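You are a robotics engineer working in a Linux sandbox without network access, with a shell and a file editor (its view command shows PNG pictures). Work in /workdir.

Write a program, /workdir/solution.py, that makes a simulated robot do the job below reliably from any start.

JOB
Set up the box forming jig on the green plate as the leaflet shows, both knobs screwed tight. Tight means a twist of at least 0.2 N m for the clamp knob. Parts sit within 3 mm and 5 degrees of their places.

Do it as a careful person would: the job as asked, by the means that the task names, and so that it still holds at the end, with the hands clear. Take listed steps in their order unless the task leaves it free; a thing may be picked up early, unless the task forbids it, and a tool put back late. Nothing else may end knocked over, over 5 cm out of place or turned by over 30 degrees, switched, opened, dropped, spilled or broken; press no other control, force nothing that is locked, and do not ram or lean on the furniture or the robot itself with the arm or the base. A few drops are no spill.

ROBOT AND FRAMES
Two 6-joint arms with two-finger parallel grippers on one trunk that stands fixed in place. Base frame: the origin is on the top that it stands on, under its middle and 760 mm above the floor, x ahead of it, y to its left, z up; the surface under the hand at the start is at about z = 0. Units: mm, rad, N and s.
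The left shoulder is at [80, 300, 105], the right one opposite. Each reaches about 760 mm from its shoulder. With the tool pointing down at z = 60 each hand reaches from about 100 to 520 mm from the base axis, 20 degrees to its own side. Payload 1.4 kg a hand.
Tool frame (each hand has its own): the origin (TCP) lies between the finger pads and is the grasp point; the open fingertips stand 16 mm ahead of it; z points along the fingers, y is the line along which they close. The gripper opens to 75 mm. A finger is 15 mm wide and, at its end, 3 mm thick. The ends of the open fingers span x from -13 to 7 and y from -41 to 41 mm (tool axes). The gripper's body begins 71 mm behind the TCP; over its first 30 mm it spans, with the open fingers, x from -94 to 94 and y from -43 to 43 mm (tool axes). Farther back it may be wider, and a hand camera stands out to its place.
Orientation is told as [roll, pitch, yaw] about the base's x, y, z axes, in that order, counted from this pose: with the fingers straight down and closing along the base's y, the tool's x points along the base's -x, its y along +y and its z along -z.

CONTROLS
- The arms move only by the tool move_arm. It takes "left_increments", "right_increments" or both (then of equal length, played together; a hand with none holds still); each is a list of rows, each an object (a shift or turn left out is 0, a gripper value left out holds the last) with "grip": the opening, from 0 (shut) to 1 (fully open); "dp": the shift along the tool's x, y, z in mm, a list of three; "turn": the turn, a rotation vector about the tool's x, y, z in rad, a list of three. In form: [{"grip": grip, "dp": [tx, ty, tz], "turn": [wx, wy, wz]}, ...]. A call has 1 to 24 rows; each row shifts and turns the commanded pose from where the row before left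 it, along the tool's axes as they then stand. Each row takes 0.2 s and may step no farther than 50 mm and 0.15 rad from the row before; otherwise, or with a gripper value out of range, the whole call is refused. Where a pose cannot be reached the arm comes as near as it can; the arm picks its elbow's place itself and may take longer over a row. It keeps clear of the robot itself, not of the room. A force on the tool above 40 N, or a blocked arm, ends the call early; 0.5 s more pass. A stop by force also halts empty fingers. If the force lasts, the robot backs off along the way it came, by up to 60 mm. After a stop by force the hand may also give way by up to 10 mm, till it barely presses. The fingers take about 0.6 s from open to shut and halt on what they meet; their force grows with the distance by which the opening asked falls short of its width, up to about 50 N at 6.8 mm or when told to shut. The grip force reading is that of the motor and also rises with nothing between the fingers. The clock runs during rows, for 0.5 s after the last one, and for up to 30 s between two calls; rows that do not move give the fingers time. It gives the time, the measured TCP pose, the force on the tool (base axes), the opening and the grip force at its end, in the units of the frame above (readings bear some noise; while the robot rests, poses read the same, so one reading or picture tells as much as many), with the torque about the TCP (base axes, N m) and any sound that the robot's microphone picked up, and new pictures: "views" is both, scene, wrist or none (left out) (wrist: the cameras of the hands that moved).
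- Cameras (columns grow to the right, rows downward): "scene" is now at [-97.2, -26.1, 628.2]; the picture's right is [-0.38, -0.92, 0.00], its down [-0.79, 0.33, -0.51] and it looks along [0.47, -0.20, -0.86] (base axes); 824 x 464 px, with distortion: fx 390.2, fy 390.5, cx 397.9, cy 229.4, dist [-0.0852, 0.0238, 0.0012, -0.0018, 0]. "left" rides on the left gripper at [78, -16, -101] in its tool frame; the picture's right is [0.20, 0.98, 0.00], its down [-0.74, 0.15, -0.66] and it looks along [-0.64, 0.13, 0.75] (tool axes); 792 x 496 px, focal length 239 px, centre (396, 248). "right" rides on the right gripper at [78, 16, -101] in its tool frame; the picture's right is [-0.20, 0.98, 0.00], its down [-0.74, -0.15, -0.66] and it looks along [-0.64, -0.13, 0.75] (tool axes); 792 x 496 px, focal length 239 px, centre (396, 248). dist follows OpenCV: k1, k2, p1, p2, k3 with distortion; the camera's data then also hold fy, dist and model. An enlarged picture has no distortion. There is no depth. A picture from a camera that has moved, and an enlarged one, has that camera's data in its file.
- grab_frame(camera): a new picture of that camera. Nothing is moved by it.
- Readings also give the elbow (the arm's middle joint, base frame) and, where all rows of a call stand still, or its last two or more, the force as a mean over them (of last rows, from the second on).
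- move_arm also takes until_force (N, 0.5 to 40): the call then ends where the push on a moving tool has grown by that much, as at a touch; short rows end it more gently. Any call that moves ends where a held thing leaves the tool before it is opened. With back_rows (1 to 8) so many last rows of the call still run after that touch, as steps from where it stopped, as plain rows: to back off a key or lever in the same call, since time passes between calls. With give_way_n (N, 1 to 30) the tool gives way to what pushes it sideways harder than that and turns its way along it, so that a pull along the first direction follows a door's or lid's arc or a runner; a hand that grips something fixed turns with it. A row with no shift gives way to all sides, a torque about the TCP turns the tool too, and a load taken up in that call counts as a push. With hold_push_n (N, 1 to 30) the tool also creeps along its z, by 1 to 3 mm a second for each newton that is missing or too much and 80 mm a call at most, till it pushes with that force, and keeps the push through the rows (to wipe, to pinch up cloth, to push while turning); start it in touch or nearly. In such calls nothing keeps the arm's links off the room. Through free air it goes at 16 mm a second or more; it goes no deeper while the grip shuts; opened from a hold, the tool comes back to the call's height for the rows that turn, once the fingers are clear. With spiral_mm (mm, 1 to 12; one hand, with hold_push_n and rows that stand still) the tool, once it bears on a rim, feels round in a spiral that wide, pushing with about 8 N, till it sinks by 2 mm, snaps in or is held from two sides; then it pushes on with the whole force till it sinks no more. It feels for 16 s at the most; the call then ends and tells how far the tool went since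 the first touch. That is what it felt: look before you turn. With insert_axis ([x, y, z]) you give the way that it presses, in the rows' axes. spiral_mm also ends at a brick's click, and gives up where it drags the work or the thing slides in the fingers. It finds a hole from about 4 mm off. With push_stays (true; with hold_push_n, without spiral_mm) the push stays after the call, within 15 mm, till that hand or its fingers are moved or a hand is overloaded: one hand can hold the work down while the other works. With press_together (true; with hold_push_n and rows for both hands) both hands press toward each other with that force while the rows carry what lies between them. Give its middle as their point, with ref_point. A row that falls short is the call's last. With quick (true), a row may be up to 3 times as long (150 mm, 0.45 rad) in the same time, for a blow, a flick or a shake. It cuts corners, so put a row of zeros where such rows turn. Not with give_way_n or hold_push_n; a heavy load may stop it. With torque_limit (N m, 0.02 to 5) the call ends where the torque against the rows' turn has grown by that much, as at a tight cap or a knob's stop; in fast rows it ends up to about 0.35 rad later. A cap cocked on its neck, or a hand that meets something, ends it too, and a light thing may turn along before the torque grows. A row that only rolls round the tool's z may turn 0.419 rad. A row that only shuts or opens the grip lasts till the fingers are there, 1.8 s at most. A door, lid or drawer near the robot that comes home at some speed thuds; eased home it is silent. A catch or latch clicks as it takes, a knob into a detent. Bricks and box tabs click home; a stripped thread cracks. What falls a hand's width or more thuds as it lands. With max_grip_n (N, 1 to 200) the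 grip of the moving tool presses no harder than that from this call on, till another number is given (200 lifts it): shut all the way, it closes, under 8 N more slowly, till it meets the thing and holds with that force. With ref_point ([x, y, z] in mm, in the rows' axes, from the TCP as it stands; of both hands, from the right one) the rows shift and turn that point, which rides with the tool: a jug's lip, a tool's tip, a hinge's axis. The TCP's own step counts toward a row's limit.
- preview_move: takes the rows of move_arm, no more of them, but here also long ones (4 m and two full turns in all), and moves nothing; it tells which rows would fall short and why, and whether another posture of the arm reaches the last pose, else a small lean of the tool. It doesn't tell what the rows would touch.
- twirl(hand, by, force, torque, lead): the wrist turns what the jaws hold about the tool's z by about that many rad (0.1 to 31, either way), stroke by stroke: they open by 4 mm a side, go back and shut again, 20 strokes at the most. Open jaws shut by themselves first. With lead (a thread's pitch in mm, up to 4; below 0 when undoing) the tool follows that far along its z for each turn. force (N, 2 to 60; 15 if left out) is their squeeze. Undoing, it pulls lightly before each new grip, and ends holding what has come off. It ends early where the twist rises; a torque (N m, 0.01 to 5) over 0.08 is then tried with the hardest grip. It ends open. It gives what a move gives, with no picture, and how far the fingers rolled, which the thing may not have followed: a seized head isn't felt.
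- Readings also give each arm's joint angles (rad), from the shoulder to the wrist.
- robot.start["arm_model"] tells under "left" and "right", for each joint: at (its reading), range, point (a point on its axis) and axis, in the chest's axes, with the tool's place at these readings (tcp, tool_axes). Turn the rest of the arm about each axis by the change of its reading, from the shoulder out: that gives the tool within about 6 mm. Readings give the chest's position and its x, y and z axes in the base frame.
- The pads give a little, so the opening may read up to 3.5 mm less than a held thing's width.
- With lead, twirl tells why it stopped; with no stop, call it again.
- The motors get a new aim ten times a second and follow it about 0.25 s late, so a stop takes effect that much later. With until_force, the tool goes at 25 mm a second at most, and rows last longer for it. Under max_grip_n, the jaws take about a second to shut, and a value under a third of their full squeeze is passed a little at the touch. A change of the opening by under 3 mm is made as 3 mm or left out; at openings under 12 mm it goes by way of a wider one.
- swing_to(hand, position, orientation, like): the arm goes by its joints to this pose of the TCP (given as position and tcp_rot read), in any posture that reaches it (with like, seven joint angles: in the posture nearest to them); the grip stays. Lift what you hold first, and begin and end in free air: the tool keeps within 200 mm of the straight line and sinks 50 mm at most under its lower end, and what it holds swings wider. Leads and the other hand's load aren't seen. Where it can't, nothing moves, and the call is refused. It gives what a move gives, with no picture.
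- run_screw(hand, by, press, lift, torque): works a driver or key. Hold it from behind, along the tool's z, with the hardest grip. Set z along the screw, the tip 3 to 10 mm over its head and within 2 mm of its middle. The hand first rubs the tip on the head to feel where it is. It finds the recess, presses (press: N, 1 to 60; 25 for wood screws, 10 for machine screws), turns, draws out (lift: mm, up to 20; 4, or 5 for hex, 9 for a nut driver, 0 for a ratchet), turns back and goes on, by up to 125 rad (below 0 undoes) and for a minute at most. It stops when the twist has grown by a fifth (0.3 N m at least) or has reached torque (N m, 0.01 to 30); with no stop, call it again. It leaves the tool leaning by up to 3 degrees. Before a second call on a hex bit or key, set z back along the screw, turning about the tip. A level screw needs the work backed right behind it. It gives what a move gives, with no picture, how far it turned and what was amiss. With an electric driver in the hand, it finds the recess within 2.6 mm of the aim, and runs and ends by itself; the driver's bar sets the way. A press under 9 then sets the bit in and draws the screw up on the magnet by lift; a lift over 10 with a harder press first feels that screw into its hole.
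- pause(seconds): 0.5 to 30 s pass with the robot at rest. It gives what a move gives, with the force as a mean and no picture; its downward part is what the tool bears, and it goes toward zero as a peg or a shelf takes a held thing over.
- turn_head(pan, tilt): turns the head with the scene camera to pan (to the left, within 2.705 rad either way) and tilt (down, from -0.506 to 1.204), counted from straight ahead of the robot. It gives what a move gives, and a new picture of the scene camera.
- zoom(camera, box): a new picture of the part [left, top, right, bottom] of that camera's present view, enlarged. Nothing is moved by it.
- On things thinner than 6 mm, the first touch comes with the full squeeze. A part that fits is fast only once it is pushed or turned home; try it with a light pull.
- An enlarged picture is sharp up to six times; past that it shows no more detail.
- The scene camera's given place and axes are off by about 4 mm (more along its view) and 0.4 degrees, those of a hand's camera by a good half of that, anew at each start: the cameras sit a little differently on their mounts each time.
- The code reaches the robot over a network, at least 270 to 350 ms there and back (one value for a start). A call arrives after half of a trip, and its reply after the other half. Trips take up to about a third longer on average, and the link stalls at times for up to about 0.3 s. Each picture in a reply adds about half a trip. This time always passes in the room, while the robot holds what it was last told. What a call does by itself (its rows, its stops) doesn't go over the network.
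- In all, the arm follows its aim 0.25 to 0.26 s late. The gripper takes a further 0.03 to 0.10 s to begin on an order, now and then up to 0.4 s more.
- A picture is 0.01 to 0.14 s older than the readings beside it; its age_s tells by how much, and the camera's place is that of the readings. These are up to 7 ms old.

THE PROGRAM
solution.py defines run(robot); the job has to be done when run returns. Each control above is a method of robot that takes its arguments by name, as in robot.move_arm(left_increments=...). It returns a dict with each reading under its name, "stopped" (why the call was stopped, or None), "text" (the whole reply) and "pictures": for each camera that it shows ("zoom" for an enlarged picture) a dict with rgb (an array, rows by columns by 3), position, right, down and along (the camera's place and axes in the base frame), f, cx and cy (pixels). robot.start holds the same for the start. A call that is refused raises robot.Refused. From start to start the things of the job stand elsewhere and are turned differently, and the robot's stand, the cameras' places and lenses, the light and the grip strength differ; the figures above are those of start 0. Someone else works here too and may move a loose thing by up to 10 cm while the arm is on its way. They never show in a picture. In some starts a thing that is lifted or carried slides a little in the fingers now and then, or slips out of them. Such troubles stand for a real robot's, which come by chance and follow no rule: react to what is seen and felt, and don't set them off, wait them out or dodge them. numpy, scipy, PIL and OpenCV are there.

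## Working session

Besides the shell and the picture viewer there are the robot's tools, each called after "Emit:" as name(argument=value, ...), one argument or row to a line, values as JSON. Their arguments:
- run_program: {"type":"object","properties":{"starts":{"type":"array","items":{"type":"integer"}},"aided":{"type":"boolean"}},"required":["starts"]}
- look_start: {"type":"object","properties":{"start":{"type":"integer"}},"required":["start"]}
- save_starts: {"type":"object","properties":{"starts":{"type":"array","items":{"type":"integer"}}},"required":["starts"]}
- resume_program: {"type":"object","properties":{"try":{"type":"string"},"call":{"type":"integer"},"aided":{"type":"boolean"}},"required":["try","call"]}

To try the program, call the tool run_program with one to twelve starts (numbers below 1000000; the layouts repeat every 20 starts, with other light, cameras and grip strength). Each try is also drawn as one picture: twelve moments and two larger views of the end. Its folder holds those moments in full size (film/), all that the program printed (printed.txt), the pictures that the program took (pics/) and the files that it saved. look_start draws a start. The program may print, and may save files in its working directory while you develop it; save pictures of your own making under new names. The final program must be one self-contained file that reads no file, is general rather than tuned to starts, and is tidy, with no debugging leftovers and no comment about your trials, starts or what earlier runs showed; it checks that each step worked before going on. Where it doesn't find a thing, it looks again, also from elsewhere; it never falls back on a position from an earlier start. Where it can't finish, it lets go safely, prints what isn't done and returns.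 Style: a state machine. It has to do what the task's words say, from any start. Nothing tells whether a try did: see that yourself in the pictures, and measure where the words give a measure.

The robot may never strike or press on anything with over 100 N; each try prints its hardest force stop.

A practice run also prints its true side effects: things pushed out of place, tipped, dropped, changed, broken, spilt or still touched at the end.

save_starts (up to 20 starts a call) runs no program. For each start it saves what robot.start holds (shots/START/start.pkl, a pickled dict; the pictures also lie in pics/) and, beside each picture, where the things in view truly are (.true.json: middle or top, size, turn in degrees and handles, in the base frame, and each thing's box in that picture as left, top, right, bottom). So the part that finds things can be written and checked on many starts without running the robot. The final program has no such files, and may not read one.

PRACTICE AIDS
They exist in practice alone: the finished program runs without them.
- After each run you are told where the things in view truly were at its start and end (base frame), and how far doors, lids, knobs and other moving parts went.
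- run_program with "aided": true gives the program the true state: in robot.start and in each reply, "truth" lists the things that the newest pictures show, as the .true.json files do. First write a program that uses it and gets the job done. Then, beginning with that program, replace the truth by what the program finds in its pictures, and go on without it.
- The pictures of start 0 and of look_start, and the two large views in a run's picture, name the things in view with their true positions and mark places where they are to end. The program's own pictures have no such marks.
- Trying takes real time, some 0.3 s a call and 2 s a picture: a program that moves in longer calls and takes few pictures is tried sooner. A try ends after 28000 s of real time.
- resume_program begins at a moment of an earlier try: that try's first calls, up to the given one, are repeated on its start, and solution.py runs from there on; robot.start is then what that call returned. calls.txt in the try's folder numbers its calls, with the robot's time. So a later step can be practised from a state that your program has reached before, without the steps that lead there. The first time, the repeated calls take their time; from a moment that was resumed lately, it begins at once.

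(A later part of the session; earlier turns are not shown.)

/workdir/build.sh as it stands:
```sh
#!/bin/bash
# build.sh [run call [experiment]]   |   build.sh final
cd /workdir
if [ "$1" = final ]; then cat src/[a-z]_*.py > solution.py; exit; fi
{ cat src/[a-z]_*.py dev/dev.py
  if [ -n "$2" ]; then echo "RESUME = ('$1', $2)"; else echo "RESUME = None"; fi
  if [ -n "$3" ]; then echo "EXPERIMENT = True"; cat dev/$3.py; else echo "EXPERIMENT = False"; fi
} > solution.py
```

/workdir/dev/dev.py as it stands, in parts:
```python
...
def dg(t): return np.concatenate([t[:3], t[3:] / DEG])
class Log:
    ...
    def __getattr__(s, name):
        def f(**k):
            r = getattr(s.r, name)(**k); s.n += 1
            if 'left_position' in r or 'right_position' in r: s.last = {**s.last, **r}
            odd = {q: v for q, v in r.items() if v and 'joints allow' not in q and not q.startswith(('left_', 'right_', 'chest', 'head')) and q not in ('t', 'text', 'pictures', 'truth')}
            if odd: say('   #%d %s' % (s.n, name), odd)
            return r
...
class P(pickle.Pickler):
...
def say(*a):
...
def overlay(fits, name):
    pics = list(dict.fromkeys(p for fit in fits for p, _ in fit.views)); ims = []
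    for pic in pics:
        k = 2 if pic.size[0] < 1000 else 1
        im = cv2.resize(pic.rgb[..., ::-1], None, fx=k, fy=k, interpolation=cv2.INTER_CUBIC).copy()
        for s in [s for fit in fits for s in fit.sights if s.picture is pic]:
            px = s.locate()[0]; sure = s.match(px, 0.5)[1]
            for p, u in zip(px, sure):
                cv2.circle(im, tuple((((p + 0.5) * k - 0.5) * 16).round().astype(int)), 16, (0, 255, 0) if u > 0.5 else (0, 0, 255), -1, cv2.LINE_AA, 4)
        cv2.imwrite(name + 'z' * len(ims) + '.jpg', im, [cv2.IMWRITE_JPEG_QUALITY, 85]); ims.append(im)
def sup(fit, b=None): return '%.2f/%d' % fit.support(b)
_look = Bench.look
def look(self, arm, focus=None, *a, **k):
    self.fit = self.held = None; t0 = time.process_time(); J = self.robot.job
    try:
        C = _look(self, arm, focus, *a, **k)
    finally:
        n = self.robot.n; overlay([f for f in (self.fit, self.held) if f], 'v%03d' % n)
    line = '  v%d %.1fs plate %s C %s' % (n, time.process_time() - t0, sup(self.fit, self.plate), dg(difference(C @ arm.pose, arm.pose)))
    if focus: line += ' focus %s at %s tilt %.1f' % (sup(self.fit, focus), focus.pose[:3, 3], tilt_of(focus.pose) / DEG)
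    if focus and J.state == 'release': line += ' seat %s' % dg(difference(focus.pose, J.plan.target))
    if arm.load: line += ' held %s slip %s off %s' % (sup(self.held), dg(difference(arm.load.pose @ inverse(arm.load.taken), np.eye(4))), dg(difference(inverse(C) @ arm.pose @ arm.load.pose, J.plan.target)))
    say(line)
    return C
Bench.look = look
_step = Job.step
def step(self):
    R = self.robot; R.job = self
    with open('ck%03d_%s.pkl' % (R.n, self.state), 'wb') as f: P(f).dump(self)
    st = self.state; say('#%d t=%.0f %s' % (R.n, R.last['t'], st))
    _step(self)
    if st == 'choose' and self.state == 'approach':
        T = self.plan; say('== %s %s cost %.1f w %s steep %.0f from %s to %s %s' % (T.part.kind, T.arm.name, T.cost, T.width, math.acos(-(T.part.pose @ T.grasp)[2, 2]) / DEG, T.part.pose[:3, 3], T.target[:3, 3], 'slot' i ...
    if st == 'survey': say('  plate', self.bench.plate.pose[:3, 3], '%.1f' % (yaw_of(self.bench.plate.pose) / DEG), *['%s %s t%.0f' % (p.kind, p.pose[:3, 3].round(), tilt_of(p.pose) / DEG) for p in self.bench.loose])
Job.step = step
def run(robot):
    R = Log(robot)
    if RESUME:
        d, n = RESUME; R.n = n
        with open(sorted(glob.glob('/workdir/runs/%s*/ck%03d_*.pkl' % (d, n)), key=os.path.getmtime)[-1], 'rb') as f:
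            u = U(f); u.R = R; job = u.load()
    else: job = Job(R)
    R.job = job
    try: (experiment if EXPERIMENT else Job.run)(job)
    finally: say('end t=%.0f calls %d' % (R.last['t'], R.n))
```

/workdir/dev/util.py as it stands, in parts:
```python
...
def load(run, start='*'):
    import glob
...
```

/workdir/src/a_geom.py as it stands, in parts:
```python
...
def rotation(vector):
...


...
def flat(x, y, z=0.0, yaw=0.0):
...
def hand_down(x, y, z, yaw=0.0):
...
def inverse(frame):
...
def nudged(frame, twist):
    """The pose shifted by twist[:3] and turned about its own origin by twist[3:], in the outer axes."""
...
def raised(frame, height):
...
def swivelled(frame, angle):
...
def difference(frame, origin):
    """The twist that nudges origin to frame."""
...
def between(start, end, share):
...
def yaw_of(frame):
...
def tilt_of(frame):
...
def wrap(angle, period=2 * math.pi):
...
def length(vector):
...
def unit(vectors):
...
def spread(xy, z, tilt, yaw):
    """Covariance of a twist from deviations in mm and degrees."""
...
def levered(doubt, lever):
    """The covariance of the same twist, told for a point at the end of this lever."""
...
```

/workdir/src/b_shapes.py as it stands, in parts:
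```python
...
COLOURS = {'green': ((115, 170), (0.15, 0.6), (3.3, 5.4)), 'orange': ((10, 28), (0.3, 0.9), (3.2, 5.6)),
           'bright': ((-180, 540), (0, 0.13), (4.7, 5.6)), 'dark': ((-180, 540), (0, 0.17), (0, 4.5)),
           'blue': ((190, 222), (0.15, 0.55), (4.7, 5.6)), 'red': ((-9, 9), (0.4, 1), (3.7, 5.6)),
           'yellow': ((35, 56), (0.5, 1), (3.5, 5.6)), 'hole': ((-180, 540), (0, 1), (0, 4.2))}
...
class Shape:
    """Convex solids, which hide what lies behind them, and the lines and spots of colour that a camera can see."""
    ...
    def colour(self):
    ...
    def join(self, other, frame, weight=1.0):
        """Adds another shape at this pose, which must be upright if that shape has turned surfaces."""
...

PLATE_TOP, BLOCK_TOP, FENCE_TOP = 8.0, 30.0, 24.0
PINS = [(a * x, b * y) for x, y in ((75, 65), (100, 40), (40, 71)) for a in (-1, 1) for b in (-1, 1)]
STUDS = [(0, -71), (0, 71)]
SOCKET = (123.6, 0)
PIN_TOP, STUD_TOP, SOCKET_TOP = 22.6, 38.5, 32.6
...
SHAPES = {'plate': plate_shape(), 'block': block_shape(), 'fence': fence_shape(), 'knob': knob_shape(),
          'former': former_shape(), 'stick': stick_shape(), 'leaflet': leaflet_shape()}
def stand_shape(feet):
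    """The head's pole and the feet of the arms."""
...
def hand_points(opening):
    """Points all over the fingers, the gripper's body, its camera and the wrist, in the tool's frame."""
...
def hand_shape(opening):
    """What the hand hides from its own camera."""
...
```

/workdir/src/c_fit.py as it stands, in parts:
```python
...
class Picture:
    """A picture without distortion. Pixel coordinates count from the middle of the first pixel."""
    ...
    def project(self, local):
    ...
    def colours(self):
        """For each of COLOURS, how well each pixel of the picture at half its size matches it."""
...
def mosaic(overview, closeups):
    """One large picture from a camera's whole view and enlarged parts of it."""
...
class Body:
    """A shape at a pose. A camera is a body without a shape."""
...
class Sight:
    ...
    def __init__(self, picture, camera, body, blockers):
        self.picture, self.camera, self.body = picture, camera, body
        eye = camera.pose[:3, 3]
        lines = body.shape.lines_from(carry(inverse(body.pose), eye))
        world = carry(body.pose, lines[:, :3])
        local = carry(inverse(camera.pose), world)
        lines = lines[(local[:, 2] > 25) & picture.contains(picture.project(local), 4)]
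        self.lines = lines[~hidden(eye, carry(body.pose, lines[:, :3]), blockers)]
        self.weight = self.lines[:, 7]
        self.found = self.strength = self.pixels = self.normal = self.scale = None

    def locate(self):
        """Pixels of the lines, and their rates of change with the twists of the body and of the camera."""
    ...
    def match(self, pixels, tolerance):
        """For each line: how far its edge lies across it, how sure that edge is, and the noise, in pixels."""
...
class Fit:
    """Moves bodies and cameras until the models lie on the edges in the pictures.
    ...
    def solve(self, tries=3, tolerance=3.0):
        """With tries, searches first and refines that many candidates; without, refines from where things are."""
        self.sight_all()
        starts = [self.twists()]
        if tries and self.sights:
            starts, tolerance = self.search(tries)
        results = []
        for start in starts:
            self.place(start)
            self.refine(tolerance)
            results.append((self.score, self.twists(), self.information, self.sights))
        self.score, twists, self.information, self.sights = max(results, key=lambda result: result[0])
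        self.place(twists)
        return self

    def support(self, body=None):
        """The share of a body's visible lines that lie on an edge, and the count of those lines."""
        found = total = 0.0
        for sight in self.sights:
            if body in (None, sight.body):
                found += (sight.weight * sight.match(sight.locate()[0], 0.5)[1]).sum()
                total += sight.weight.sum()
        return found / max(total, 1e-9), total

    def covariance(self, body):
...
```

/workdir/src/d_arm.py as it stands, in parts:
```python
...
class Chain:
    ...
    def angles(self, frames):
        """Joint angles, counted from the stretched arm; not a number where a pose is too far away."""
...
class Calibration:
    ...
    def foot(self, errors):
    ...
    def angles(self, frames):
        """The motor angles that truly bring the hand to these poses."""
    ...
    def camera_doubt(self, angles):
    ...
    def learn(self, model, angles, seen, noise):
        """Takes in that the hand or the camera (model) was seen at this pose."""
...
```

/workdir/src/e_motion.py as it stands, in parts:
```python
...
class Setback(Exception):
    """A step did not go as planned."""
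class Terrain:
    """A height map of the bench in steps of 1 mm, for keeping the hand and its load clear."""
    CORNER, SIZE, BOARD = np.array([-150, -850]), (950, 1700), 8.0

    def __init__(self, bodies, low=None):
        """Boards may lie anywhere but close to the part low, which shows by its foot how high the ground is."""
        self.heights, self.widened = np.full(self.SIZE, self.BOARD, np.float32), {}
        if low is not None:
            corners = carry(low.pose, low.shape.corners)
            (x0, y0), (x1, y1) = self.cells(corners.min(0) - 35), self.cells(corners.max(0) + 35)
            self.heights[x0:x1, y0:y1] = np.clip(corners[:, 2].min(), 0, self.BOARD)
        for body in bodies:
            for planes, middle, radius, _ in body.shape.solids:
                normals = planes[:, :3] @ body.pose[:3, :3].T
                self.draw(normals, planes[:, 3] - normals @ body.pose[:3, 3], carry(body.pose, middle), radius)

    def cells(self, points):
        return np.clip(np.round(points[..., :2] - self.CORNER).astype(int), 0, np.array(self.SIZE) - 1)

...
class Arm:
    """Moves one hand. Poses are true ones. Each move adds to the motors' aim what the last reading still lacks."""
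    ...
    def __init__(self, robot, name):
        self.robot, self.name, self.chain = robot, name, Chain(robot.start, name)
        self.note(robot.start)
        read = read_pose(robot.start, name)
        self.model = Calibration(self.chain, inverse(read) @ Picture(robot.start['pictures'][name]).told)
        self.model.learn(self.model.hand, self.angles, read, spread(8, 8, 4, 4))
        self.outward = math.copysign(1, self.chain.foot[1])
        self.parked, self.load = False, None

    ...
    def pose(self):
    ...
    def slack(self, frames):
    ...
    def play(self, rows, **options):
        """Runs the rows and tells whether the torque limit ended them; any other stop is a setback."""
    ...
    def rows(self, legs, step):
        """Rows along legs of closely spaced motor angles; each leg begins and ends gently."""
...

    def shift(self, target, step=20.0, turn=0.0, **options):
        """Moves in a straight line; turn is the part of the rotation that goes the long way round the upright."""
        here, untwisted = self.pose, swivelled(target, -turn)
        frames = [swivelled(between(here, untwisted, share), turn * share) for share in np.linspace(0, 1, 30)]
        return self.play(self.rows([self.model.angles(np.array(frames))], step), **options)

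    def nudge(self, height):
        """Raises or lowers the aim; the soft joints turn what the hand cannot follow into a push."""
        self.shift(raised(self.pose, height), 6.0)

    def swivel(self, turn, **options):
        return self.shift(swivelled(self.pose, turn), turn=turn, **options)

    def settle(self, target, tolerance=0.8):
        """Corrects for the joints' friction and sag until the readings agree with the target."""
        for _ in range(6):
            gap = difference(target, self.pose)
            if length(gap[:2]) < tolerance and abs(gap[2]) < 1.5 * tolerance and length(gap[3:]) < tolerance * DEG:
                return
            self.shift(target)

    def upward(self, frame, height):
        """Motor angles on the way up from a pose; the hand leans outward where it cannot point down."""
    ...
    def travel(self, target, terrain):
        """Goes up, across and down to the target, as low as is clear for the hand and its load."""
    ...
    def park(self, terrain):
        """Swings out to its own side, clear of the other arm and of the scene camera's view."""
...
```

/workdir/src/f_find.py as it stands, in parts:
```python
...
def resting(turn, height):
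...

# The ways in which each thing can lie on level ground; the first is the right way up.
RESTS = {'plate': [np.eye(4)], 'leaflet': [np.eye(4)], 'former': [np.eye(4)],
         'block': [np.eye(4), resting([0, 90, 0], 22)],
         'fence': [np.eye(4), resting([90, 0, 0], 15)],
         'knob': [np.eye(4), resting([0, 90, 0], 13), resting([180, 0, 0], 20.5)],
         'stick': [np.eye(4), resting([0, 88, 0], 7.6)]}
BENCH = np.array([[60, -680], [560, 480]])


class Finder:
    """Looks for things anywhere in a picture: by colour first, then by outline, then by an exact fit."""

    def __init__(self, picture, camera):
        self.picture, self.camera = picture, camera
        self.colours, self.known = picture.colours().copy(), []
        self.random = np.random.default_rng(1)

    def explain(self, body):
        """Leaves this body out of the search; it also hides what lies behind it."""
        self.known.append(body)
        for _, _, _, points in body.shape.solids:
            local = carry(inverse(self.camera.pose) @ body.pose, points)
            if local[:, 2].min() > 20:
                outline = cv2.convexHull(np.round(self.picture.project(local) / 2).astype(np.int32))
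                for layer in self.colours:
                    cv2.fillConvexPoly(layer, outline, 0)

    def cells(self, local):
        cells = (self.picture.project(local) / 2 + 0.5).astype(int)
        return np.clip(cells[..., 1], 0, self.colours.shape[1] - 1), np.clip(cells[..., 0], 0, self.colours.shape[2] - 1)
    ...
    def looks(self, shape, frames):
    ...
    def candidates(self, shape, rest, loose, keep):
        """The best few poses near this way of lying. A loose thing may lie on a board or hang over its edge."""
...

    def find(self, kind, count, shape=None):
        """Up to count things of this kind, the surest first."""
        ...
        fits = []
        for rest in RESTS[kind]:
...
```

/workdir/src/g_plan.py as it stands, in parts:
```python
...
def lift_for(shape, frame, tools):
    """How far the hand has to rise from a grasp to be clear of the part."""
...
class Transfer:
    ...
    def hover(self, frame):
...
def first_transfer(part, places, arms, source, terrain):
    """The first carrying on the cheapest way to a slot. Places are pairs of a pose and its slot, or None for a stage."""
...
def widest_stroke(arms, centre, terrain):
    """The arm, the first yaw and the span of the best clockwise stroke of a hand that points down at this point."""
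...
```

```bash
cd /workdir && python - <<'E'
p='/workdir/src/e_motion.py'; s=open(p).read()
a=s.index('    CORNER, SIZE'); b=s.index('        for body in bodies:')
s=s[:a]+'''    CORNER, SIZE = np.array([-150, -850]), (950, 1700)

    def __init__(self, bodies, low=None, floor=BOARD_TOP):
        """Boards may lie anywhere but close to the part low, which shows by its foot how high the ground is."""
        self.heights, self.widened = np.full(self.SIZE, floor, np.float32), {}
        if low is not None:
            corners = carry(low.pose, low.shape.corners)
            (x0, y0), (x1, y1) = self.cells(corners.min(0) - 35), self.cells(corners.max(0) + 35)
            self.heights[x0:x1, y0:y1] = np.clip(corners[:, 2].min(), 0, floor)
'''+s[b:]
open(p,'w').write(s)
p='/workdir/src/b_shapes.py'; s=open(p).read()
s=s.replace("PLATE_TOP, BLOCK_TOP, FENCE_TOP = 8.0, 30.0, 24.0","BOARD_TOP, PLATE_TOP, BLOCK_TOP, FENCE_TOP = 8.0, 8.0, 30.0, 24.0")
open(p,'w').write(s)

p='/workdir/src/f_find.py'; s=open(p).read()
a=s.index("# The ways in which"); b=s.index("    def cells(self")
s=s[:a]+'''# The ways in which each thing can lie on level ground; the first is the right way up.
RESTS = {'plate': [np.eye(4)], 'leaflet': [np.eye(4)], 'former': [np.eye(4)],
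         'block': [np.eye(4), resting([0, 90, 0], 22), resting([63.64, -63.64, 0], 12.7)],
         'fence': [np.eye(4), resting([90, 0, 0], 15), resting([0, 90, 0], 58)],
         'knob': [np.eye(4), resting([0, 90, 0], 13), resting([180, 0, 0], 20.5)],
         'stick': [np.eye(4), resting([0, 88, 0], 7.6)]}
BENCH = np.array([[60, -680], [560, 480]])


class Finder:
    """Looks for things anywhere in a picture: by colour first, then by outline, then by an exact fit."""

    def __init__(self, picture, camera):
        self.picture, self.camera = picture, camera
        self.colours, self.known = picture.colours().copy(), []
        self.random = np.random.default_rng(1)

    def explain(self, body, covers=False):
        """Leaves this body's own colours out of the search, or, if nothing can lie in front of it, all that it covers."""
        self.known.append(body)
        layers = range(len(COLOURS)) if covers else [body.shape.colour()]
        for _, _, _, points in body.shape.solids:
            local = carry(inverse(self.camera.pose) @ body.pose, points)
            if local[:, 2].max() > 20:
                pixels = np.clip(self.picture.project(local[local[:, 2] > 10]), -2e4, 2e4)
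                for layer in layers:
                    cv2.fillConvexPoly(self.colours[layer], cv2.convexHull(np.round(pixels / 2).astype(np.int32)), 0)

'''+s[b:]
a=s.index("    def find(self")
s=s[:a]+'''    def afloat(self, shape, frame, ground):
        """The pose moved along the line of sight until the shape no longer lies in what is under it."""
        way = unit(self.camera.pose[:3, 3] - frame[:3, 3])
        frames = np.array([pose(None, way * distance) @ frame for distance in range(0, 70, 3)])
        return frames[np.argmax(ground.gap(frames, shape.points(), 0) > -6)]

    def find(self, kind, count, shape=None, ground=None, ghosts=()):
        """The poses of up to count things of this kind, the surest first. Loose things come with their ground."""
        shape, loose, fits, chosen = shape or SHAPES[kind], ground is not None, [], []
        for rest in RESTS[kind]:
            for frame in self.candidates(shape, rest, loose, 3 * (count - len(chosen)) + 2):
                body = Body(shape, self.afloat(shape, frame, ground) if loose else frame)
                doubt = spread(3, 4, 5, 5) if loose else spread(3, 0.1, 0.02, 2)
                support, seen = Fit([(self.picture, self.camera)], [body], {body: doubt}, self.known).solve(2).support(body)
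                if all(length(body.pose[:3, 3] - ghost) > 15 for ghost in ghosts):
                    fits.append((body, support * seen / (seen + 8) * (1 if rest is RESTS[kind][0] else 0.9)))
            while fits and len(chosen) < count:
                qualities = [support * self.looks(shape, body.pose[None])[0] for body, support in fits]
                if max(qualities) < (0.2 if rest is RESTS[kind][-1] else 0.45):
                    break
                chosen.append(fits.pop(int(np.argmax(qualities)))[0])
                chosen[-1].quality = max(qualities)
                self.explain(chosen[-1])
            if len(chosen) == count:
                break
        self.qualities = [body.quality for body in chosen]
        return [body.pose for body in chosen]
'''
open(p,'w').write(s)
E
cat > src/h_bench.py <<'E'


# ---------------------------------------------------------------- what is where

SMALL = ('knob', 'stick')


class Part(Body):
    def __init__(self, kind, frame, doubt=None):
        super().__init__(SHAPES[kind], frame)
        self.kind, self.doubt = kind, doubt

    def level(self, limit):
        """A small part's tilt is hard to see; within this limit it is taken to lie on level ground."""
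        middle = self.shape.corners.mean(0)
        for rest in RESTS[self.kind] if self.kind in SMALL else ():
            axis, wanted = self.pose[:3, 2], rest[2, 2]
            excess = math.acos(np.clip(axis[2], -1, 1)) - math.acos(wanted)
            if abs(excess) < limit:
                turned = rotation(unit(np.cross(axis, UP)) * excess) @ self.pose[:3, :3]
                self.pose = pose(turned, carry(self.pose, middle) - turned @ middle)


class Load(Body):
    """A part in a hand, with poses in the tool's frame: as it was taken, and as it was last seen."""

    def __init__(self, part, frame, width):
        super().__init__(part.shape, frame)
        self.kind, self.taken, self.width = part.kind, frame, width


class Slot:
    """A place in the jig, in the plate's frame. A part enters it at this height above its seat, a knob with a twist."""

    def __init__(self, kind, frame, entry, twist=0.0):
        self.kind, self.frame, self.entry, self.twist = kind, frame, entry, twist
        self.part, self.done = None, False

    def holds(self, plate, part):
        """Whether the part sits in its seat or, if it is a knob, on its thread."""
        local = inverse(plate.pose @ self.frame) @ part.pose
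        turned = 0 if self.kind in SMALL else wrap(yaw_of(local), 2 * math.pi / SYMMETRY[self.kind])
        height = self.entry + 1.5 if self.twist else 3.5 if self.kind == 'stick' else 2.0
        return part.kind == self.kind and length(local[:2, 3]) < 2.5 and -3 < local[2, 3] < height \
            and tilt_of(local) < 4.5 * DEG and abs(turned) < 3.5 * DEG


def leaflet_slots():
    """The places of the parts, in the leaflet's order."""
    corners = ((87, 52), (-87, 52), (-87, -52), (87, -52))
    return [*(Slot('block', flat(*xy, PLATE_TOP, i * math.pi / 2), PIN_TOP - PLATE_TOP) for i, xy in enumerate(corners)),
            *(Slot('fence', flat(*xy, PLATE_TOP), STUD_TOP - PLATE_TOP) for xy in STUDS),
            *(Slot('knob', flat(*xy, PLATE_TOP + FENCE_TOP), STUD_TOP - PLATE_TOP - FENCE_TOP, 0.9) for xy in STUDS),
            Slot('former', flat(0, 0, PLATE_TOP), BLOCK_TOP),
            Slot('stick', flat(*SOCKET, PLATE_TOP), SOCKET_TOP - PLATE_TOP)]


def enlarged(robot, camera, whole, points, factor):
    """Enlarged parts of a camera's present view, round points that are given in the camera's frame."""
    half = whole.size / (2 * factor)
    middles = np.clip(whole.project(np.asarray(points)), half, whole.size - half)
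    return [robot.zoom(camera=camera, box=np.concatenate([middle - half, middle + half]).tolist())['pictures']['zoom']
            for middle in middles]


class View:
    """A picture from a hand's camera, with an enlarged part where it looks at something small."""

    def __init__(self, arm, focus):
        lens = arm.model.lens()
        self.arm, self.camera, self.pictures = arm, Body(None, arm.model.camera(arm.angles)), [arm.picture()]
        self.riders, self.fit, self.mapping = [Body(hand_shape(arm.width), inverse(lens))], None, np.eye(4)
        subject, eye = (arm.load, lens) if arm.load else (focus, self.camera.pose)
        if subject and subject.kind in SMALL:
            middle = carry(inverse(eye) @ subject.pose, subject.shape.corners.mean(0))
            factor = 4 if subject.kind == 'knob' else 2.5
            self.pictures += map(Picture, enlarged(arm.robot, arm.name, self.pictures[0], [middle], factor))
        if arm.load:
            self.examine(arm.load, Body(None, lens))
            self.riders.append(Body(arm.load.shape, inverse(lens) @ arm.load.pose))

    def examine(self, load, lens):
        """Finds how the part lies in the hand, first near to how it was taken."""
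        pitch, roll = (0.7, 5) if load.kind == 'knob' else (3, 1.2)
        fits = []
        for slide, swing in ((2.5, pitch), (7, 12)):
            body = Body(load.shape, load.taken)
            doubt = np.diag(np.array([slide, 1.2, slide, 0.7 * DEG, swing * DEG, roll * DEG]) ** 2)
            fit = Fit([(self.pictures[-1], lens)], [body], {body: levered(doubt, load.taken[:3, 3])}, (), self.riders)
            fits.append((fit.solve().support()[0] - 0.06 * len(fits), body.pose, fit))
            if fits[0][0] > 0.68:
                break
        self.grasp_support, load.pose, self.held = max(fits, key=lambda entry: entry[0])

    def shows(self, body):
        support, seen = self.fit.support(body)
        return support > 0.47 and seen > 15

    def misses(self, body):
        support, seen = self.fit.support(body)
        return support < 0.3 and seen > 50


class Bench:
    """The plate, the parts and the obstacles as they were last seen."""
    HEAD_VIEWS = ((-0.3, 1.0, [(280, 130), (280, -150), (280, -430)]),
                  (0.35, 1.0, [(200, 330), (420, 280), (150, 90), (400, 0)]),
                  (-0.8, 0.95, [(200, -580), (440, -520), (150, -200), (420, -250)]))

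    def __init__(self, robot, arms):
        self.robot, self.arms = robot, arms
        self.slots, self.loose, self.plate, self.ghosts = leaflet_slots(), [], None, []
        self.fixed = [Body(stand_shape([arm.chain.foot for arm in arms]), np.eye(4))]

    def jig(self):
        return [self.plate] + [slot.part for slot in self.slots if slot.part] if self.plate else []

    def whole_jig(self):
        shape = Shape()
        for body in self.jig():
            shape.join(body.shape, inverse(self.plate.pose) @ body.pose)
        return Body(shape, self.plate.pose)

    def move_jig(self, frame):
        change = frame @ inverse(self.plate.pose)
        for body in self.jig():
            body.pose = change @ body.pose

    def terrain(self, without=None, low=None):
        return Terrain([body for body in self.fixed + self.jig() + self.loose if body is not without], low)

    def missing(self, kind):
        return sum(slot.kind == kind and not slot.part for slot in self.slots) - sum(part.kind == kind for part in self.loose)

    def scene(self, number):
        """A finder for a large picture from the head."""
        pan, tilt, aims = self.HEAD_VIEWS[number % len(self.HEAD_VIEWS)]
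        overview = self.robot.turn_head(pan=pan, tilt=tilt)['pictures']['scene']
        whole = Picture(overview)
        aims = carry(inverse(whole.told), [(x, y, BOARD_TOP) for x, y in aims])
        picture = mosaic(overview, enlarged(self.robot, 'scene', whole, aims, 2.45))
        finder = Finder(picture, Body(None, picture.told))
        for body in self.fixed + [arm.body() for arm in self.arms]:
            finder.explain(body, covers=True)
        return finder

    def find_jig(self, finder):
        """Finds the plate with what it holds; as it lies flat, it also corrects the camera's pose."""
        views = [(finder.picture, finder.camera)]
        jig = self.whole_jig() if self.plate else Body(SHAPES['plate'], None)
        if not self.plate or Fit(views, [jig], {jig: spread(6, 2, 0.2, 2)}, finder.known).solve().support()[0] < 0.45:
            found = finder.find('plate', 1, jig.shape)
            if not found:
                return False
            jig.pose = found[0]
            finder.known.pop()
        jig.pose = flat(*jig.pose[:2, 3], 0, yaw_of(jig.pose))
        Fit(views, [jig], {finder.camera: spread(4, 6, 0.4, 0.4), jig: spread(10, 0.05, 0.01, 2)}, finder.known).solve(0)
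        self.plate = self.plate or Body(SHAPES['plate'], jig.pose)
        self.move_jig(jig.pose)
        return True

    def survey(self, number):
        """Looks at everything anew from the head, with the arms out of the way."""
        finder = self.scene(number)
        if not self.find_jig(finder):
            raise Setback('the plate is not in sight')
        if len(self.fixed) == 1:
            self.fixed += [Body(SHAPES['leaflet'], frame) for frame in finder.find('leaflet', 1)]
            finder.explain(self.fixed[-1], covers=True)
        seated = [slot for slot in self.slots if slot.part]
        if seated:
            doubts = {slot.part: spread(0.3, 0.3, 0.1, 0.3) for slot in seated}
            self.check = fit = Fit([(finder.picture, finder.camera)], self.jig(), doubts, finder.known).solve(0)
            for slot in seated:
                support, seen = fit.support(slot.part)
                if support < 0.3 and seen > 20:
                    slot.part, slot.done = None, False
        self.loose = []
        self.spot(finder, self.ghosts)

    def spot(self, finder, ghosts=()):
        """Looks for the parts that are missing."""
        for body in self.jig() + self.loose:
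            finder.explain(body)
        ground = Terrain(self.jig(), floor=0)
        for kind in ('former', 'stick', 'block', 'fence', 'knob'):
            if self.missing(kind) > 0:
                for frame in finder.find(kind, self.missing(kind), None, ground, ghosts):
                    sight = np.append(unit(finder.camera.pose[:3, 3] - frame[:3, 3]) * 5, [0, 0, 0])
                    self.loose.append(Part(kind, frame, spread(3, 2, 4, 12 if kind == 'knob' else 4) + np.outer(sight, sight)))
                    self.loose[-1].level(10 * DEG)
                    self.loose[-1].quality = finder.qualities.pop(0)

    def spot_in(self, view):
        if any(self.missing(kind) > 0 for kind in PINCHES):
            finder = Finder(view.pictures[0], view.camera)
            for body in self.fixed + [Body(rider.shape, view.camera.pose @ rider.pose) for rider in view.riders]:
                finder.explain(body, covers=True)
            self.spot(finder)

    def look(self, arm, focus=None):
        """Fits what a hand's camera shows. The view's mapping leads from the bench's poses to where that arm finds them."""
        view = View(arm, focus)
        camera, views = view.camera, [(picture, view.camera) for picture in view.pictures]
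        near = [part for part in self.loose if length(part.pose[:3, 3] - arm.pose[:3, 3]) < 200 or part is focus]
        bodies, others = self.jig() + near, [part for part in self.loose if part not in near]
        doubts = {camera: arm.model.camera_doubt(arm.angles)}
        rough = Fit(views[:1], self.jig(), dict(doubts), self.loose, view.riders)
        doubts.update({part: part.doubt for part in near})
        doubts.update({part: spread(0.5, 0.2, 0.2, 0.7) for part in self.jig()[1:] if part is not focus})
        if focus:
            doubts[focus] = focus.doubt
        view.fit = Fit(views, bodies, doubts, others, view.riders)
        support, seen = rough.solve().support()
        if support < 0.45 or seen < 40:
            camera.pose = rough.origin[0]
        if focus:
            Fit(views[-1:], [focus], {focus: focus.doubt}, [body for body in bodies if body is not focus], view.riders).solve()
        view.fit.solve(0)
        if view.shows(self.plate) and view.fit.support(self.plate)[1] > 60:
            arm.model.learn(arm.model.camera, arm.angles, camera.pose, view.fit.covariance(camera))
        for body, origin in zip(view.fit.free[1:], view.fit.origin[1:]):
            if not view.shows(body):
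                body.pose = origin
        if focus:
            focus.level(4 * DEG)
        view.mapping = arm.model.camera(arm.angles) @ inverse(camera.pose)
        return view
E
python - <<'E'
p='/workdir/src/c_fit.py'; s=open(p).read()
s=s.replace('''        self.score, twists, self.information, self.sights = max(results, key=lambda result: result[0])
        self.place(twists)
        return self
''','''        self.score, twists, self.information, self.sights = max(results, key=lambda result: result[0])
        self.place(twists)
        for sight in self.sights:
            sight.sure = sight.match(sight.locate()[0], 0.5)[1]
        return self
''').replace("(sight.weight * sight.match(sight.locate()[0], 0.5)[1]).sum()","(sight.weight * sight.sure).sum()").replace("self.normal = self.scale = None","self.normal = self.scale = self.sure = None")
open(p,'w').write(s)
E
cat > src/i_job.py <<'E'


# ---------------------------------------------------------------- the job

class Job:
    """The state machine. Each state is a method that does one step, checks it and names the next state."""
    SETBACKS, TWIST, PITCH = 40, 0.36, 1.0

    def __init__(self, robot):
        self.robot = robot
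        self.arms = [Arm(robot, hand) for hand in HANDS]
        self.bench = Bench(robot, self.arms)
        self.state, self.plan, self.mapping = 'survey', None, np.eye(4)
        self.setbacks, self.head_view, self.searches, self.calibrated = 0, 0, 0, False

    def step(self):
        try:
            self.state = getattr(self, self.state)()
        except (Setback, self.robot.Refused) as trouble:
            print('Setback in state %s: %s' % (self.state, trouble))
            self.setbacks += 1
            self.state = 'recover' if self.setbacks < self.SETBACKS else 'finish' if self.setbacks == self.SETBACKS else None

    def run(self):
        while self.state:
            self.step()
        undone = [slot.kind for slot in self.bench.slots if not slot.done]
        print('Not done: %s.' % ', '.join(undone) if undone else 'The jig is set up.')

    def make_way(self, arm=None):
        for other in self.arms:
            if other is not arm:
                other.park(self.bench.terrain())

    def look(self, arm, focus=None):
        view = self.bench.look(arm, focus)
        self.mapping = view.mapping
        return view

    def goal(self, height):
        """The hand's pose that holds its load this high above the target."""
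        return self.mapping @ raised(self.plan.target, height) @ inverse(self.plan.arm.load.pose)

    def height(self):
        return self.plan.arm.pose[2, 3] - self.goal(0)[2, 3]

    def survey(self):
        self.make_way()
        self.head_view += 1
        self.bench.survey(self.head_view - 1)
        self.head_view = 0
        return 'choose' if self.calibrated else 'calibrate'

    def calibrate(self):
        """Each hand's camera sees the plate from two sides, which shows the errors of that arm."""
        for arm in self.arms:
            self.make_way(arm)
            way = self.bench.plate.pose[:2, 3] - arm.chain.foot[:2]
            place, good = arm.chain.foot[:2] + min(length(way), 390) * unit(way), 0
            for turn in (0, -0.8, 0.4, -0.4):
                arm.travel(hand_down(*place, 95, math.atan2(way[1], way[0]) + turn * arm.outward), self.bench.terrain())
                good += self.look(arm).shows(self.bench.plate)
                if good == 2:
                    break
            else:
                raise Setback('the %s hand does not see the plate' % arm.name)
        self.calibrated = True
        return 'choose'

    def plan_for(self, part):
        """The next transfer of this part; where no slot is within easy reach, the plate's middle serves as a stage."""
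        bench = self.bench
        others = Terrain([body for body in bench.loose if body is not part], floor=0)
        places = [(bench.plate.pose @ slot.frame, slot) for slot in bench.slots if slot.kind == part.kind and not slot.part]
        places = [place for place in places if others.gap(place[0], part.shape.points(), 3) > -3]
        source, terrain = bench.terrain(part, part), bench.terrain(part)
        plan = first_transfer(part, places, self.arms, source, terrain) if places else None
        if not plan or plan.cost > 8:
            middle = part.shape.corners.mean(0)
            for rest, x, yaw in itertools.product(RESTS[part.kind], (0, -45, 45), np.arange(12) * 30 * DEG):
                frame = bench.plate.pose @ flat(x, 0, PLATE_TOP, yaw) @ flat(*-carry(rest, middle)[:2]) @ rest
                if terrain.gap(raised(frame, 2), part.shape.points(), 7) > 0:
                    places.append((frame, None))
            plan = first_transfer(part, places, self.arms, source, terrain) if places else None
        return plan if plan and plan.cost < np.inf else None

    def choose(self):
        open_slots = [slot for slot in self.bench.slots if not slot.done]
        if not open_slots:
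            return 'inspect'
        kind = open_slots[0].kind
        if any(slot.part for slot in open_slots if slot.kind == kind):
            return 'tighten'
        parts = [part for part in self.bench.loose if part.kind == kind]
        plans = [plan for plan in map(self.plan_for, parts) if plan]
        if not plans:
            return 'search'
        self.plan = min(plans, key=lambda plan: plan.cost)
        return 'approach'

    def search(self):
        """Looks for a missing part from the head's other poses, then with the hands' cameras."""
        bench = self.bench
        kind = next(slot.kind for slot in bench.slots if not slot.done)
        bench.loose = [part for part in bench.loose if part.kind != kind]
        self.searches += 1
        if self.searches > 6:
            return 'finish'
        self.make_way()
        for number in (1, 2):
            finder = bench.scene(number)
            bench.spot(finder, bench.ghosts)
            if any(self.plan_for(part) for part in bench.loose if part.kind == kind):
                return 'choose'
        bench.loose = [part for part in bench.loose if part.kind != kind]
        for arm, radius, bearing in itertools.product(self.arms, (330, 200), (-55, -10, 35)):
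            bearing = (bearing + 11 * (self.searches % 3 - 1)) * DEG * arm.outward
            tool = flat(*arm.chain.foot, bearing) @ hand_down(radius, 0, 135)
            if arm.slack(tool) > arm.SLACK and bench.terrain().gap(tool, hand_points(arm.width), 12) > 6:
                self.make_way(arm)
                arm.travel(tool, bench.terrain())
                bench.spot_in(self.look(arm))
                if any(self.plan_for(part) for part in bench.loose if part.kind == kind):
                    return 'choose'
        bench.ghosts = []
        return 'survey'

    def approach(self):
        """Goes over the part and looks whether it still lies as planned."""
        bench, part = self.bench, self.plan.part
        for _ in range(4):
            arm = self.plan.arm
            self.make_way(arm)
            arm.grip(self.plan.width + PLAY)
            arm.travel(raised(self.plan.hover(part.pose), 5), bench.terrain())
            view = self.look(arm, part)
            if not view.shows(part):
                bench.loose.remove(part)
                bench.ghosts.append(part.pose[:3, 3])
                bench.spot_in(view)
                if bench.missing(part.kind) or view.misses(bench.plate):
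                    raise Setback('the %s is not where it was' % part.kind)
                return 'choose'
            if any(view.misses(body) for body in view.fit.bodies):
                raise Setback('something has been moved')
            for slot in bench.slots:
                if not slot.part and slot.holds(bench.plate, part):
                    bench.loose.remove(part)
                    slot.part, slot.done = part, not slot.twist
                    return 'choose'
            part.doubt, width = spread(1.5, 1.5, 2, 3), self.plan.width
            self.plan = self.plan_for(part)
            if not self.plan:
                raise Setback('the %s cannot be gripped' % part.kind)
            gap = difference(self.plan.hover(part.pose), arm.pose)
            if self.plan.arm is arm and self.plan.width == width and length(gap[:2]) < 15 and length(gap[3:]) < 25 * DEG:
                return 'grip'
        raise Setback('no grasp of the %s holds good' % part.kind)

    def grip(self):
        plan, arm, part = self.plan, self.plan.arm, self.plan.part
        arm.settle(raised(self.mapping @ plan.hover(part.pose), -8), 1.2)
        if not self.look(arm, part).shows(part):
            raise Setback('the %s is not where it was' % part.kind)
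        tool = self.mapping @ part.pose @ plan.grasp
        along = unit(UP - tool[:3, 1] * tool[2, 1])
        arm.shift(pose(None, along * 24) @ tool)
        arm.settle(tool, 1.0)
        arm.grip(0)
        if abs(arm.width - plan.width) > 4.5:
            raise Setback('the jaws have missed the %s' % part.kind)
        self.bench.loose.remove(part)
        offset = difference(inverse(arm.pose) @ tool, np.eye(4)) * [1, 0, 1, 0, 1, 0]
        arm.load, plan.source = Load(part, nudged(np.eye(4), offset) @ inverse(plan.grasp), arm.width), part.pose
        arm.shift(raised(arm.pose, LIFT))
        return 'carry'

    def carry(self):
        plan = self.plan
        plan.arm.travel(self.goal((plan.slot.entry if plan.slot else 15) + 12), self.bench.terrain())
        return 'aim'

    def aim(self):
        """Lines the part up just above its place, by pictures that show both."""
        plan, arm = self.plan, self.plan.arm
        entry = plan.slot.entry if plan.slot else 10
        for _ in range(5):
            view = self.look(arm)
            if view.misses(self.bench.plate) and plan.slot:
                raise Setback('the plate has been moved')
            if view.grasp_support < 0.4:
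                raise Setback('the %s does not lie in the hand as it should' % plan.part.kind)
            gap = difference(self.goal(entry + 4), arm.pose)
            if length(gap[:2]) < 1.0 and abs(gap[2]) < 3 and length(gap[3:]) < 1.0 * DEG:
                break
            arm.settle(self.goal(entry + 4), 0.6)
        return 'thread' if plan.slot and plan.slot.twist else 'insert'

    def retry(self):
        """Rises from a place that the part did not enter, to aim again a little to one side."""
        plan = self.plan
        plan.arm.nudge(10)
        plan.arm.settle(self.goal(plan.slot.entry + 6), 2.0)
        plan.tries += 1
        if plan.tries > 4:
            raise Setback('the %s does not go in' % plan.part.kind)
        return 'aim'

    def insert(self):
        plan, arm = self.plan, self.plan.arm
        entry = plan.slot.entry if plan.slot else 10
        for level in np.linspace(entry - 9, -3, math.ceil((entry - 6) / 11) + 1):
            arm.shift(self.goal(level), 4.0)
            if self.height() > max(level + 5.5, 1.5):
                arm.shift(self.goal(level), 4.0)
            if self.height() > max(level + 6, 3.0) and plan.slot:
                return 'retry'
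        return 'release'

    def thread(self):
        """Presses the knob on its stud, turns it and tries by a light pull whether the thread has caught."""
        plan, arm = self.plan, self.plan.arm
        arm.shift(self.goal(plan.slot.entry - 8), 4.0)
        arm.swivel(-plan.slot.twist)
        pressed = self.height()
        arm.nudge(19)
        if self.height() > pressed + 2.5:
            arm.nudge(5)
            arm.swivel(plan.slot.twist)
            return 'retry'
        arm.nudge(-10)
        plan.target = swivelled(raised(plan.target, plan.slot.entry - 1), -plan.slot.twist)
        return 'release'

    def release(self):
        plan, arm, part, bench = self.plan, self.plan.arm, self.plan.part, self.bench
        part.pose, part.doubt = plan.target, spread(2, 3, 3, 12 if part.kind == 'knob' else 3)
        bench.loose.append(part)
        arm.load = None
        arm.grip(arm.width + PLAY)
        arm.shift(raised(arm.pose, lift_for(part.shape, part.pose, arm.pose)))
        if not self.look(arm, part).shows(part):
            raise Setback('the %s is not where it was put' % part.kind)
        if plan.slot and plan.slot.holds(bench.plate, part):
            bench.loose.remove(part)
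            plan.slot.part, plan.slot.done = part, not plan.slot.twist
            bench.ghosts = []
        elif plan.slot:
            raise Setback('the %s does not sit in its place' % part.kind)
        return 'choose'

    def tighten(self):
        """Runs a knob down its thread stroke by stroke, and twists it tight."""
        bench = self.bench
        slot = next(slot for slot in bench.slots if slot.part and not slot.done)
        knob, seat, reach = slot.part, (bench.plate.pose @ slot.frame)[:3, 3], PINCHES['knob'][0][0][2] + 7.0
        arm, yaw, span = widest_stroke(self.arms, seat + UP * reach, bench.terrain(knob))
        self.make_way(arm)
        arm.grip(42)
        arm.travel(hand_down(*seat + UP * (reach + LIFT), yaw), bench.terrain())
        height, friction, stopped = knob.pose[2, 3] - seat[2], [0.05], False
        for stroke in range(30):
            if stroke % 4 == 0 or stopped:
                knob.pose, knob.doubt = flat(*seat + UP * height, yaw_of(knob.pose)), spread(0.5, 1.5, 0.5, 14)
                view = self.look(arm, knob)
                if view.misses(bench.plate) or view.misses(knob):
                    raise Setback('the knob is not on its stud')
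                height = max(0, knob.pose[2, 3] - seat[2])
            start = self.mapping @ hand_down(*seat + UP * (reach + height), yaw)
            arm.settle(start, 1.2)
            arm.grip(0)
            if abs(arm.width - 26) > 3:
                raise Setback('the jaws have missed the knob')
            if stopped and self.twist(arm, np.median(friction)):
                arm.grip(42)
                arm.shift(raised(arm.pose, LIFT))
                knob.pose = flat(*seat, yaw_of(knob.pose))
                slot.done = True
                return 'choose'
            sink = min(height, self.PITCH * span / (2 * math.pi))
            stopped = arm.shift(raised(swivelled(start, -span), -sink), turn=wrap(yaw - span - yaw_of(arm.pose) - math.pi + math.pi + span / 2) - span / 2,
                                torque_limit=0.25)
            if not stopped:
                friction.append(abs(arm.torque))
                height -= sink
            arm.grip(42)
            arm.shift(start, turn=wrap(yaw_of(start) - yaw_of(arm.pose) - span / 2) + span / 2)
        raise Setback('the knob does not get tight')

    def twist(self, arm, friction):
        """Turns on in small steps and tells whether the twist has grown enough beyond the joints' friction."""
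        twists = []
        for _ in range(18):
            arm.play([{'turn': [0, 0, 0.06]}, {}, {}])
            twists.append(arm.torque - friction)
            if len(twists) > 1 and min(twists[-2:]) > self.TWIST:
                break
        arm.play([{'turn': [0, 0, -0.12]}])
        self.twists = twists
        return sorted(twists)[-2] > 0.27

    def recover(self):
        """Puts down what a hand still holds, opens the jaws, rises, and begins anew from a look at everything."""
        for arm in self.arms:
            if arm.load and self.plan.slot:
                self.plan.target, self.plan.slot = self.plan.source, None
                arm.shift(raised(arm.pose, 15))
                return 'carry'
            if not arm.parked:
                self.let_go(arm)
        return 'survey'

    def let_go(self, arm):
        if arm.load:
            drop = self.bench.terrain().gap(arm.pose, carry(arm.load.pose, arm.load.shape.points()), 2)
            arm.load = None
            arm.shift(raised(arm.pose, -drop), 8.0)
        arm.grip(min(arm.width + PLAY, arm.OPEN))
        arm.play(arm.rows([arm.upward(arm.pose, max(arm.pose[2, 3], min(arm.pose[2, 3] + 50, 135)))], 20.0))

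    def inspect(self):
        """With the hands clear, looks whether every part still sits in its place."""
        self.make_way()
        self.bench.survey(0)
        return 'finish' if all(slot.done for slot in self.bench.slots) else 'choose'

    def finish(self):
        for arm in self.arms:
            if not arm.parked:
                self.let_go(arm)
        self.make_way()


def run(robot):
    Job(robot).run()
E
python - <<'E'
p='/workdir/src/i_job.py'; s=open(p).read()
s=s.replace('''            stopped = arm.shift(raised(swivelled(start, -span), -sink), turn=wrap(yaw - span - yaw_of(arm.pose) - math.pi + math.pi + span / 2) - span / 2,
                                torque_limit=0.25)
''','''            stopped = arm.shift(raised(swivelled(start, -span), -sink), torque_limit=0.25)
''').replace("            arm.shift(start, turn=wrap(yaw_of(start) - yaw_of(arm.pose) - span / 2) + span / 2)\n","            arm.shift(start)\n")
s=s.replace("arm.swivel(-plan.slot.twist)","arm.shift(swivelled(arm.pose, -plan.slot.twist))").replace("arm.swivel(plan.slot.twist)","arm.shift(swivelled(arm.pose, plan.slot.twist))")
open(p,'w').write(s)
p='/workdir/src/e_motion.py'; s=open(p).read()
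a=s.index('    def shift(self'); b=s.index('    def nudge(self')
s=s[:a]+'''    def shift(self, target, step=20.0, **options):
        """Moves in a straight line."""
        here = self.pose
        frames = np.array([between(here, target, share) for share in np.linspace(0, 1, 30)])
        return self.play(self.rows([self.model.angles(frames)], step), **options)

'''+s[b:]
a=s.index('    def swivel(self'); b=s.index('    def settle(self'); s=s[:a]+s[b:]
open(p,'w').write(s)
p='/workdir/dev/dev.py'; s=open(p).read()
a=s.index('def look(self'); b=s.index('def run(robot)')
s=s[:a]+'''def look(self, arm, focus=None, *a, **k):
    t0 = time.process_time(); J = self.robot.job
    V = _look(self, arm, focus, *a, **k); C = V.mapping
    n = self.robot.n; overlay([V.fit] + ([V.held] if arm.load else []), 'v%03d' % n)
    line = '  v%d %.1fs plate %s C %s' % (n, time.process_time() - t0, sup(V.fit, self.plate), dg(difference(C @ arm.pose, arm.pose)))
    if focus: line += ' focus %s at %s tilt %.1f' % (sup(V.fit, focus), focus.pose[:3, 3], tilt_of(focus.pose) / DEG)
    if focus and J.state == 'release': line += ' seat %s' % dg(difference(focus.pose, J.plan.target))
    if arm.load: line += ' held %s slip %s off %s' % (sup(V.held), dg(difference(arm.load.pose @ inverse(arm.load.taken), np.eye(4))), dg(difference(inverse(C) @ arm.pose @ arm.load.pose, J.plan.target)))
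    low = ['%s:%s' % (getattr(b, 'kind', 'plate'), sup(V.fit, b)) for b in V.fit.bodies if V.fit.support(b)[0] < 0.4 and V.fit.support(b)[1] > 30]
    say(line, 'LOW' if low else '', *low)
    return V
Bench.look = look
_spot = Bench.spot
def spot(self, finder, *a):
    t0 = time.process_time(); old = list(self.loose); _spot(self, finder, *a)
    f = Fit([(finder.picture, finder.camera)], self.jig() + self.loose, {finder.camera: spread(0.01, 0.01, 0.001, 0.001)}).solve(0); overlay([f], 's%03d' % self.robot.n)
    tr = self.robot.last.get('truth') or []
    say('  s%d %.1fs plate' % (self.robot.n, time.process_time() - t0), self.plate.pose[:3, 3], '%.1f' % (yaw_of(self.plate.pose) / DEG), *['| %s %s t%.0f q%.2f' % (p.kind, p.pose[:3, 3].round(), tilt_of(p.pose) / DEG, p.quality) for p in self.loose if p not in old],
        'MISSING' * any(self.missing(k) for k in PINCHES), *[k for k in PINCHES if self.missing(k)])
    if getattr(self, 'check', None): say('  seated', *[sup(self.check, b) for b in self.check.bodies]); self.check = None
Bench.spot = spot
_print = print
def print(*a, **k):
    if not k: say('!!', *a)
    _print(*a, **k)
_step = Job.step
def step(self):
    R = self.robot; R.job = self
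    with open('ck%03d_%s.pkl' % (R.n, self.state), 'wb') as f: P(f).dump(self)
    st = self.state; say('#%d t=%.0f %s' % (R.n, R.last['t'], st)); t0 = time.process_time()
    _step(self)
    if st in ('choose', 'approach') and self.state in ('approach', 'grip') and self.plan:
        T = self.plan; say('%s %s %s cost %.1f w %s steep %.0f from %s to %s %s %.1fs' % ('==' if st == 'choose' else '  =', T.part.kind, T.arm.name, T.cost, T.width, math.acos(min(1, -(T.part.pose @ T.grasp)[2, 2])) / DEG, T.part.pose[:3, 3], T.target[:3, 3], 'slot' if T.slot else 'STAGE', time.process_time() - t0))
    if st == 'tighten' and hasattr(self, 'twists'): say('  twists', np.round(np.array(self.twists) * 100)); del self.twists
    if st in ('insert', 'thread') and self.plan.arm.load: say('  height %.1f' % self.height(), R.last[self.plan.arm.name + '_ft_force'])
Job.step = step
'''+s[b:]
s=s.replace("def sup(fit, b=None)","def sup(fit, b=None)").replace("sure = s.match(px, 0.5)[1]","sure = s.sure")
s=s.replace("if odd: say('   #%d %s' % (s.n, name), odd)","if odd: say('   #%d %s' % (s.n, name), str(odd)[:200])")
open(p,'w').write(s)
E
./build.sh; python -c "import runpy; runpy.run_path('solution.py')"
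```

```text
(no output)
```

Emit:
run_program(
  starts=[1],
)

```text
start 1: the program ran to its end; ended at 1433 s after 751 calls; force stops 0; side effects: none; picture: runs/016_start1/film.png
truly, at the start (base frame, mm): jig plate middle [290.0, -55.0, 19.0], turned -90.0 degrees; corner block middle [187.0, 241.0, 23.0], turned -76.0 degrees; corner block middle [194.0, 126.0, 23.0], turned -121.0 degrees; corner block middle [293.0, 248.0, 23.0], turned 175.0 degrees; corner block middle [286.0, 149.0, 23.0], turned -90.0 degrees; side fence middle [344.0, 185.0, 20.0], turned -90.0 degrees; side fence middle [397.0, 185.0, 20.0], turned -90.0 degrees; former block middle [362.0, -360.0, 34.0], turned 116.0 degrees; creasing stick middle [213.0, -347.0, 59.0], turned -90.0 degrees; clamp knob middle [213.0, -241.0, 19.0], turned -90.0 degrees; clamp knob middle [242.0, -289.0, 19.0], turned 123.0 degrees; front wall middle [392.0, 358.0, 20.0], turned to 13.0 degrees (shut 90.0, open 0.0); far front hook tab middle [405.0, 350.0, 12.0], turned to -0.0 degrees (shut 90.0, open 0.0); far front hook tab middle [476.0, 292.0, 26.0], turned to 20.0 degrees (shut 90.0, open 0.0); near lid corner tab middle [393.0, 349.0, 3.0], turned to 0.0 degrees (shut 90.0, open 0.0); near lid corner tab middle [384.0, 345.0, 2.0], turned to 0.0 degrees (shut 90.0, open 0.0)
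truly, at the end (base frame, mm): jig plate middle [289.0, -54.0, 19.0], turned -91.0 degrees; corner block middle [343.0, 33.0, 23.0], turned -1.0 degrees; corner block middle [340.0, -141.0, 23.0], turned -91.0 degrees; corner block middle [239.0, 33.0, 23.0], turned 90.0 degrees; corner block middle [236.0, -140.0, 23.0], turned 179.0 degrees; side fence middle [219.0, -54.0, 20.0], turned -91.0 degrees; side fence middle [360.0, -55.0, 20.0], turned -91.0 degrees; former block middle [290.0, -55.0, 33.0], turned -91.0 degrees; creasing stick middle [288.0, -177.0, 59.0], turned 20.0 degrees; clamp knob middle [218.0, -53.0, 42.0], turned -126.0 degrees; clamp knob middle [360.0, -55.0, 42.0], turned -171.0 degrees; far lid corner tab middle [251.0, 525.0, 1.0], turned to 0.0 degrees (shut 90.0, open 0.0); far lid corner tab middle [269.0, 531.0, 4.0], turned to 0.0 degrees (shut 90.0, open 0.0); near front hook tab middle [266.0, 516.0, 13.0], turned to -0.0 degrees (shut 90.0, open 0.0); far lid corner tab middle [280.0, 541.0, 5.0], turned to 0.0 degrees (shut 90.0, open 0.0); charging plug middle [158.0, -437.0, 4.0], turned -154.0 degrees
truly, parts that move: front wall turns from 90 (shut) to 0 (open) degrees: 13 at the start, 13 to 13 on the way, 13 at the end; far front hook tab turns from 90 (shut) to 0 (open) degrees: -0 at the start, -0 to -0 on the way, -0 at the end; far front hook tab turns from 90 (shut) to 0 (open) degrees: 20 at the start, 20 to 20 on the way, 20 at the end; near lid corner tab turns from 90 (shut) to 0 (open) degrees: 0 at the start, 0 to 0 on the way, 0 at the end; near lid corner tab turns from 90 (shut) to 0 (open) degrees: 0 at the start, 0 to 0 on the way, 0 at the end; far lid side flap turns from 90 (shut) to 0 (open) degrees: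 88.7 at the start, -0 to 88.7 on the way, 88.7 at the end; near lid side flap turns from 90 (shut) to 0 (open) degrees: 88.7 at the start, 88.7 to 88.7 on the way, 88.7 at the end; far lid corner tab turns from 90 (shut) to 0 (open) degrees: 0 at the start, 0 to 0 on the way, 0 at the end
solution.py:1058: RuntimeWarning: invalid value encountered in divide
  return (weight / (1 + (apart / blur) ** 2)).sum(1) / weight.sum(1)
Setback in state grip: the jaws have missed the fence
Setback in state release: the knob does not sit in its place
Setback in state thread: the part has left the right hand
Setback in state approach: something has been moved
Setback in state approach: something has been moved
Setback in state approach: something has been moved
Setback in state approach: something has been moved
The jig is set up.
```

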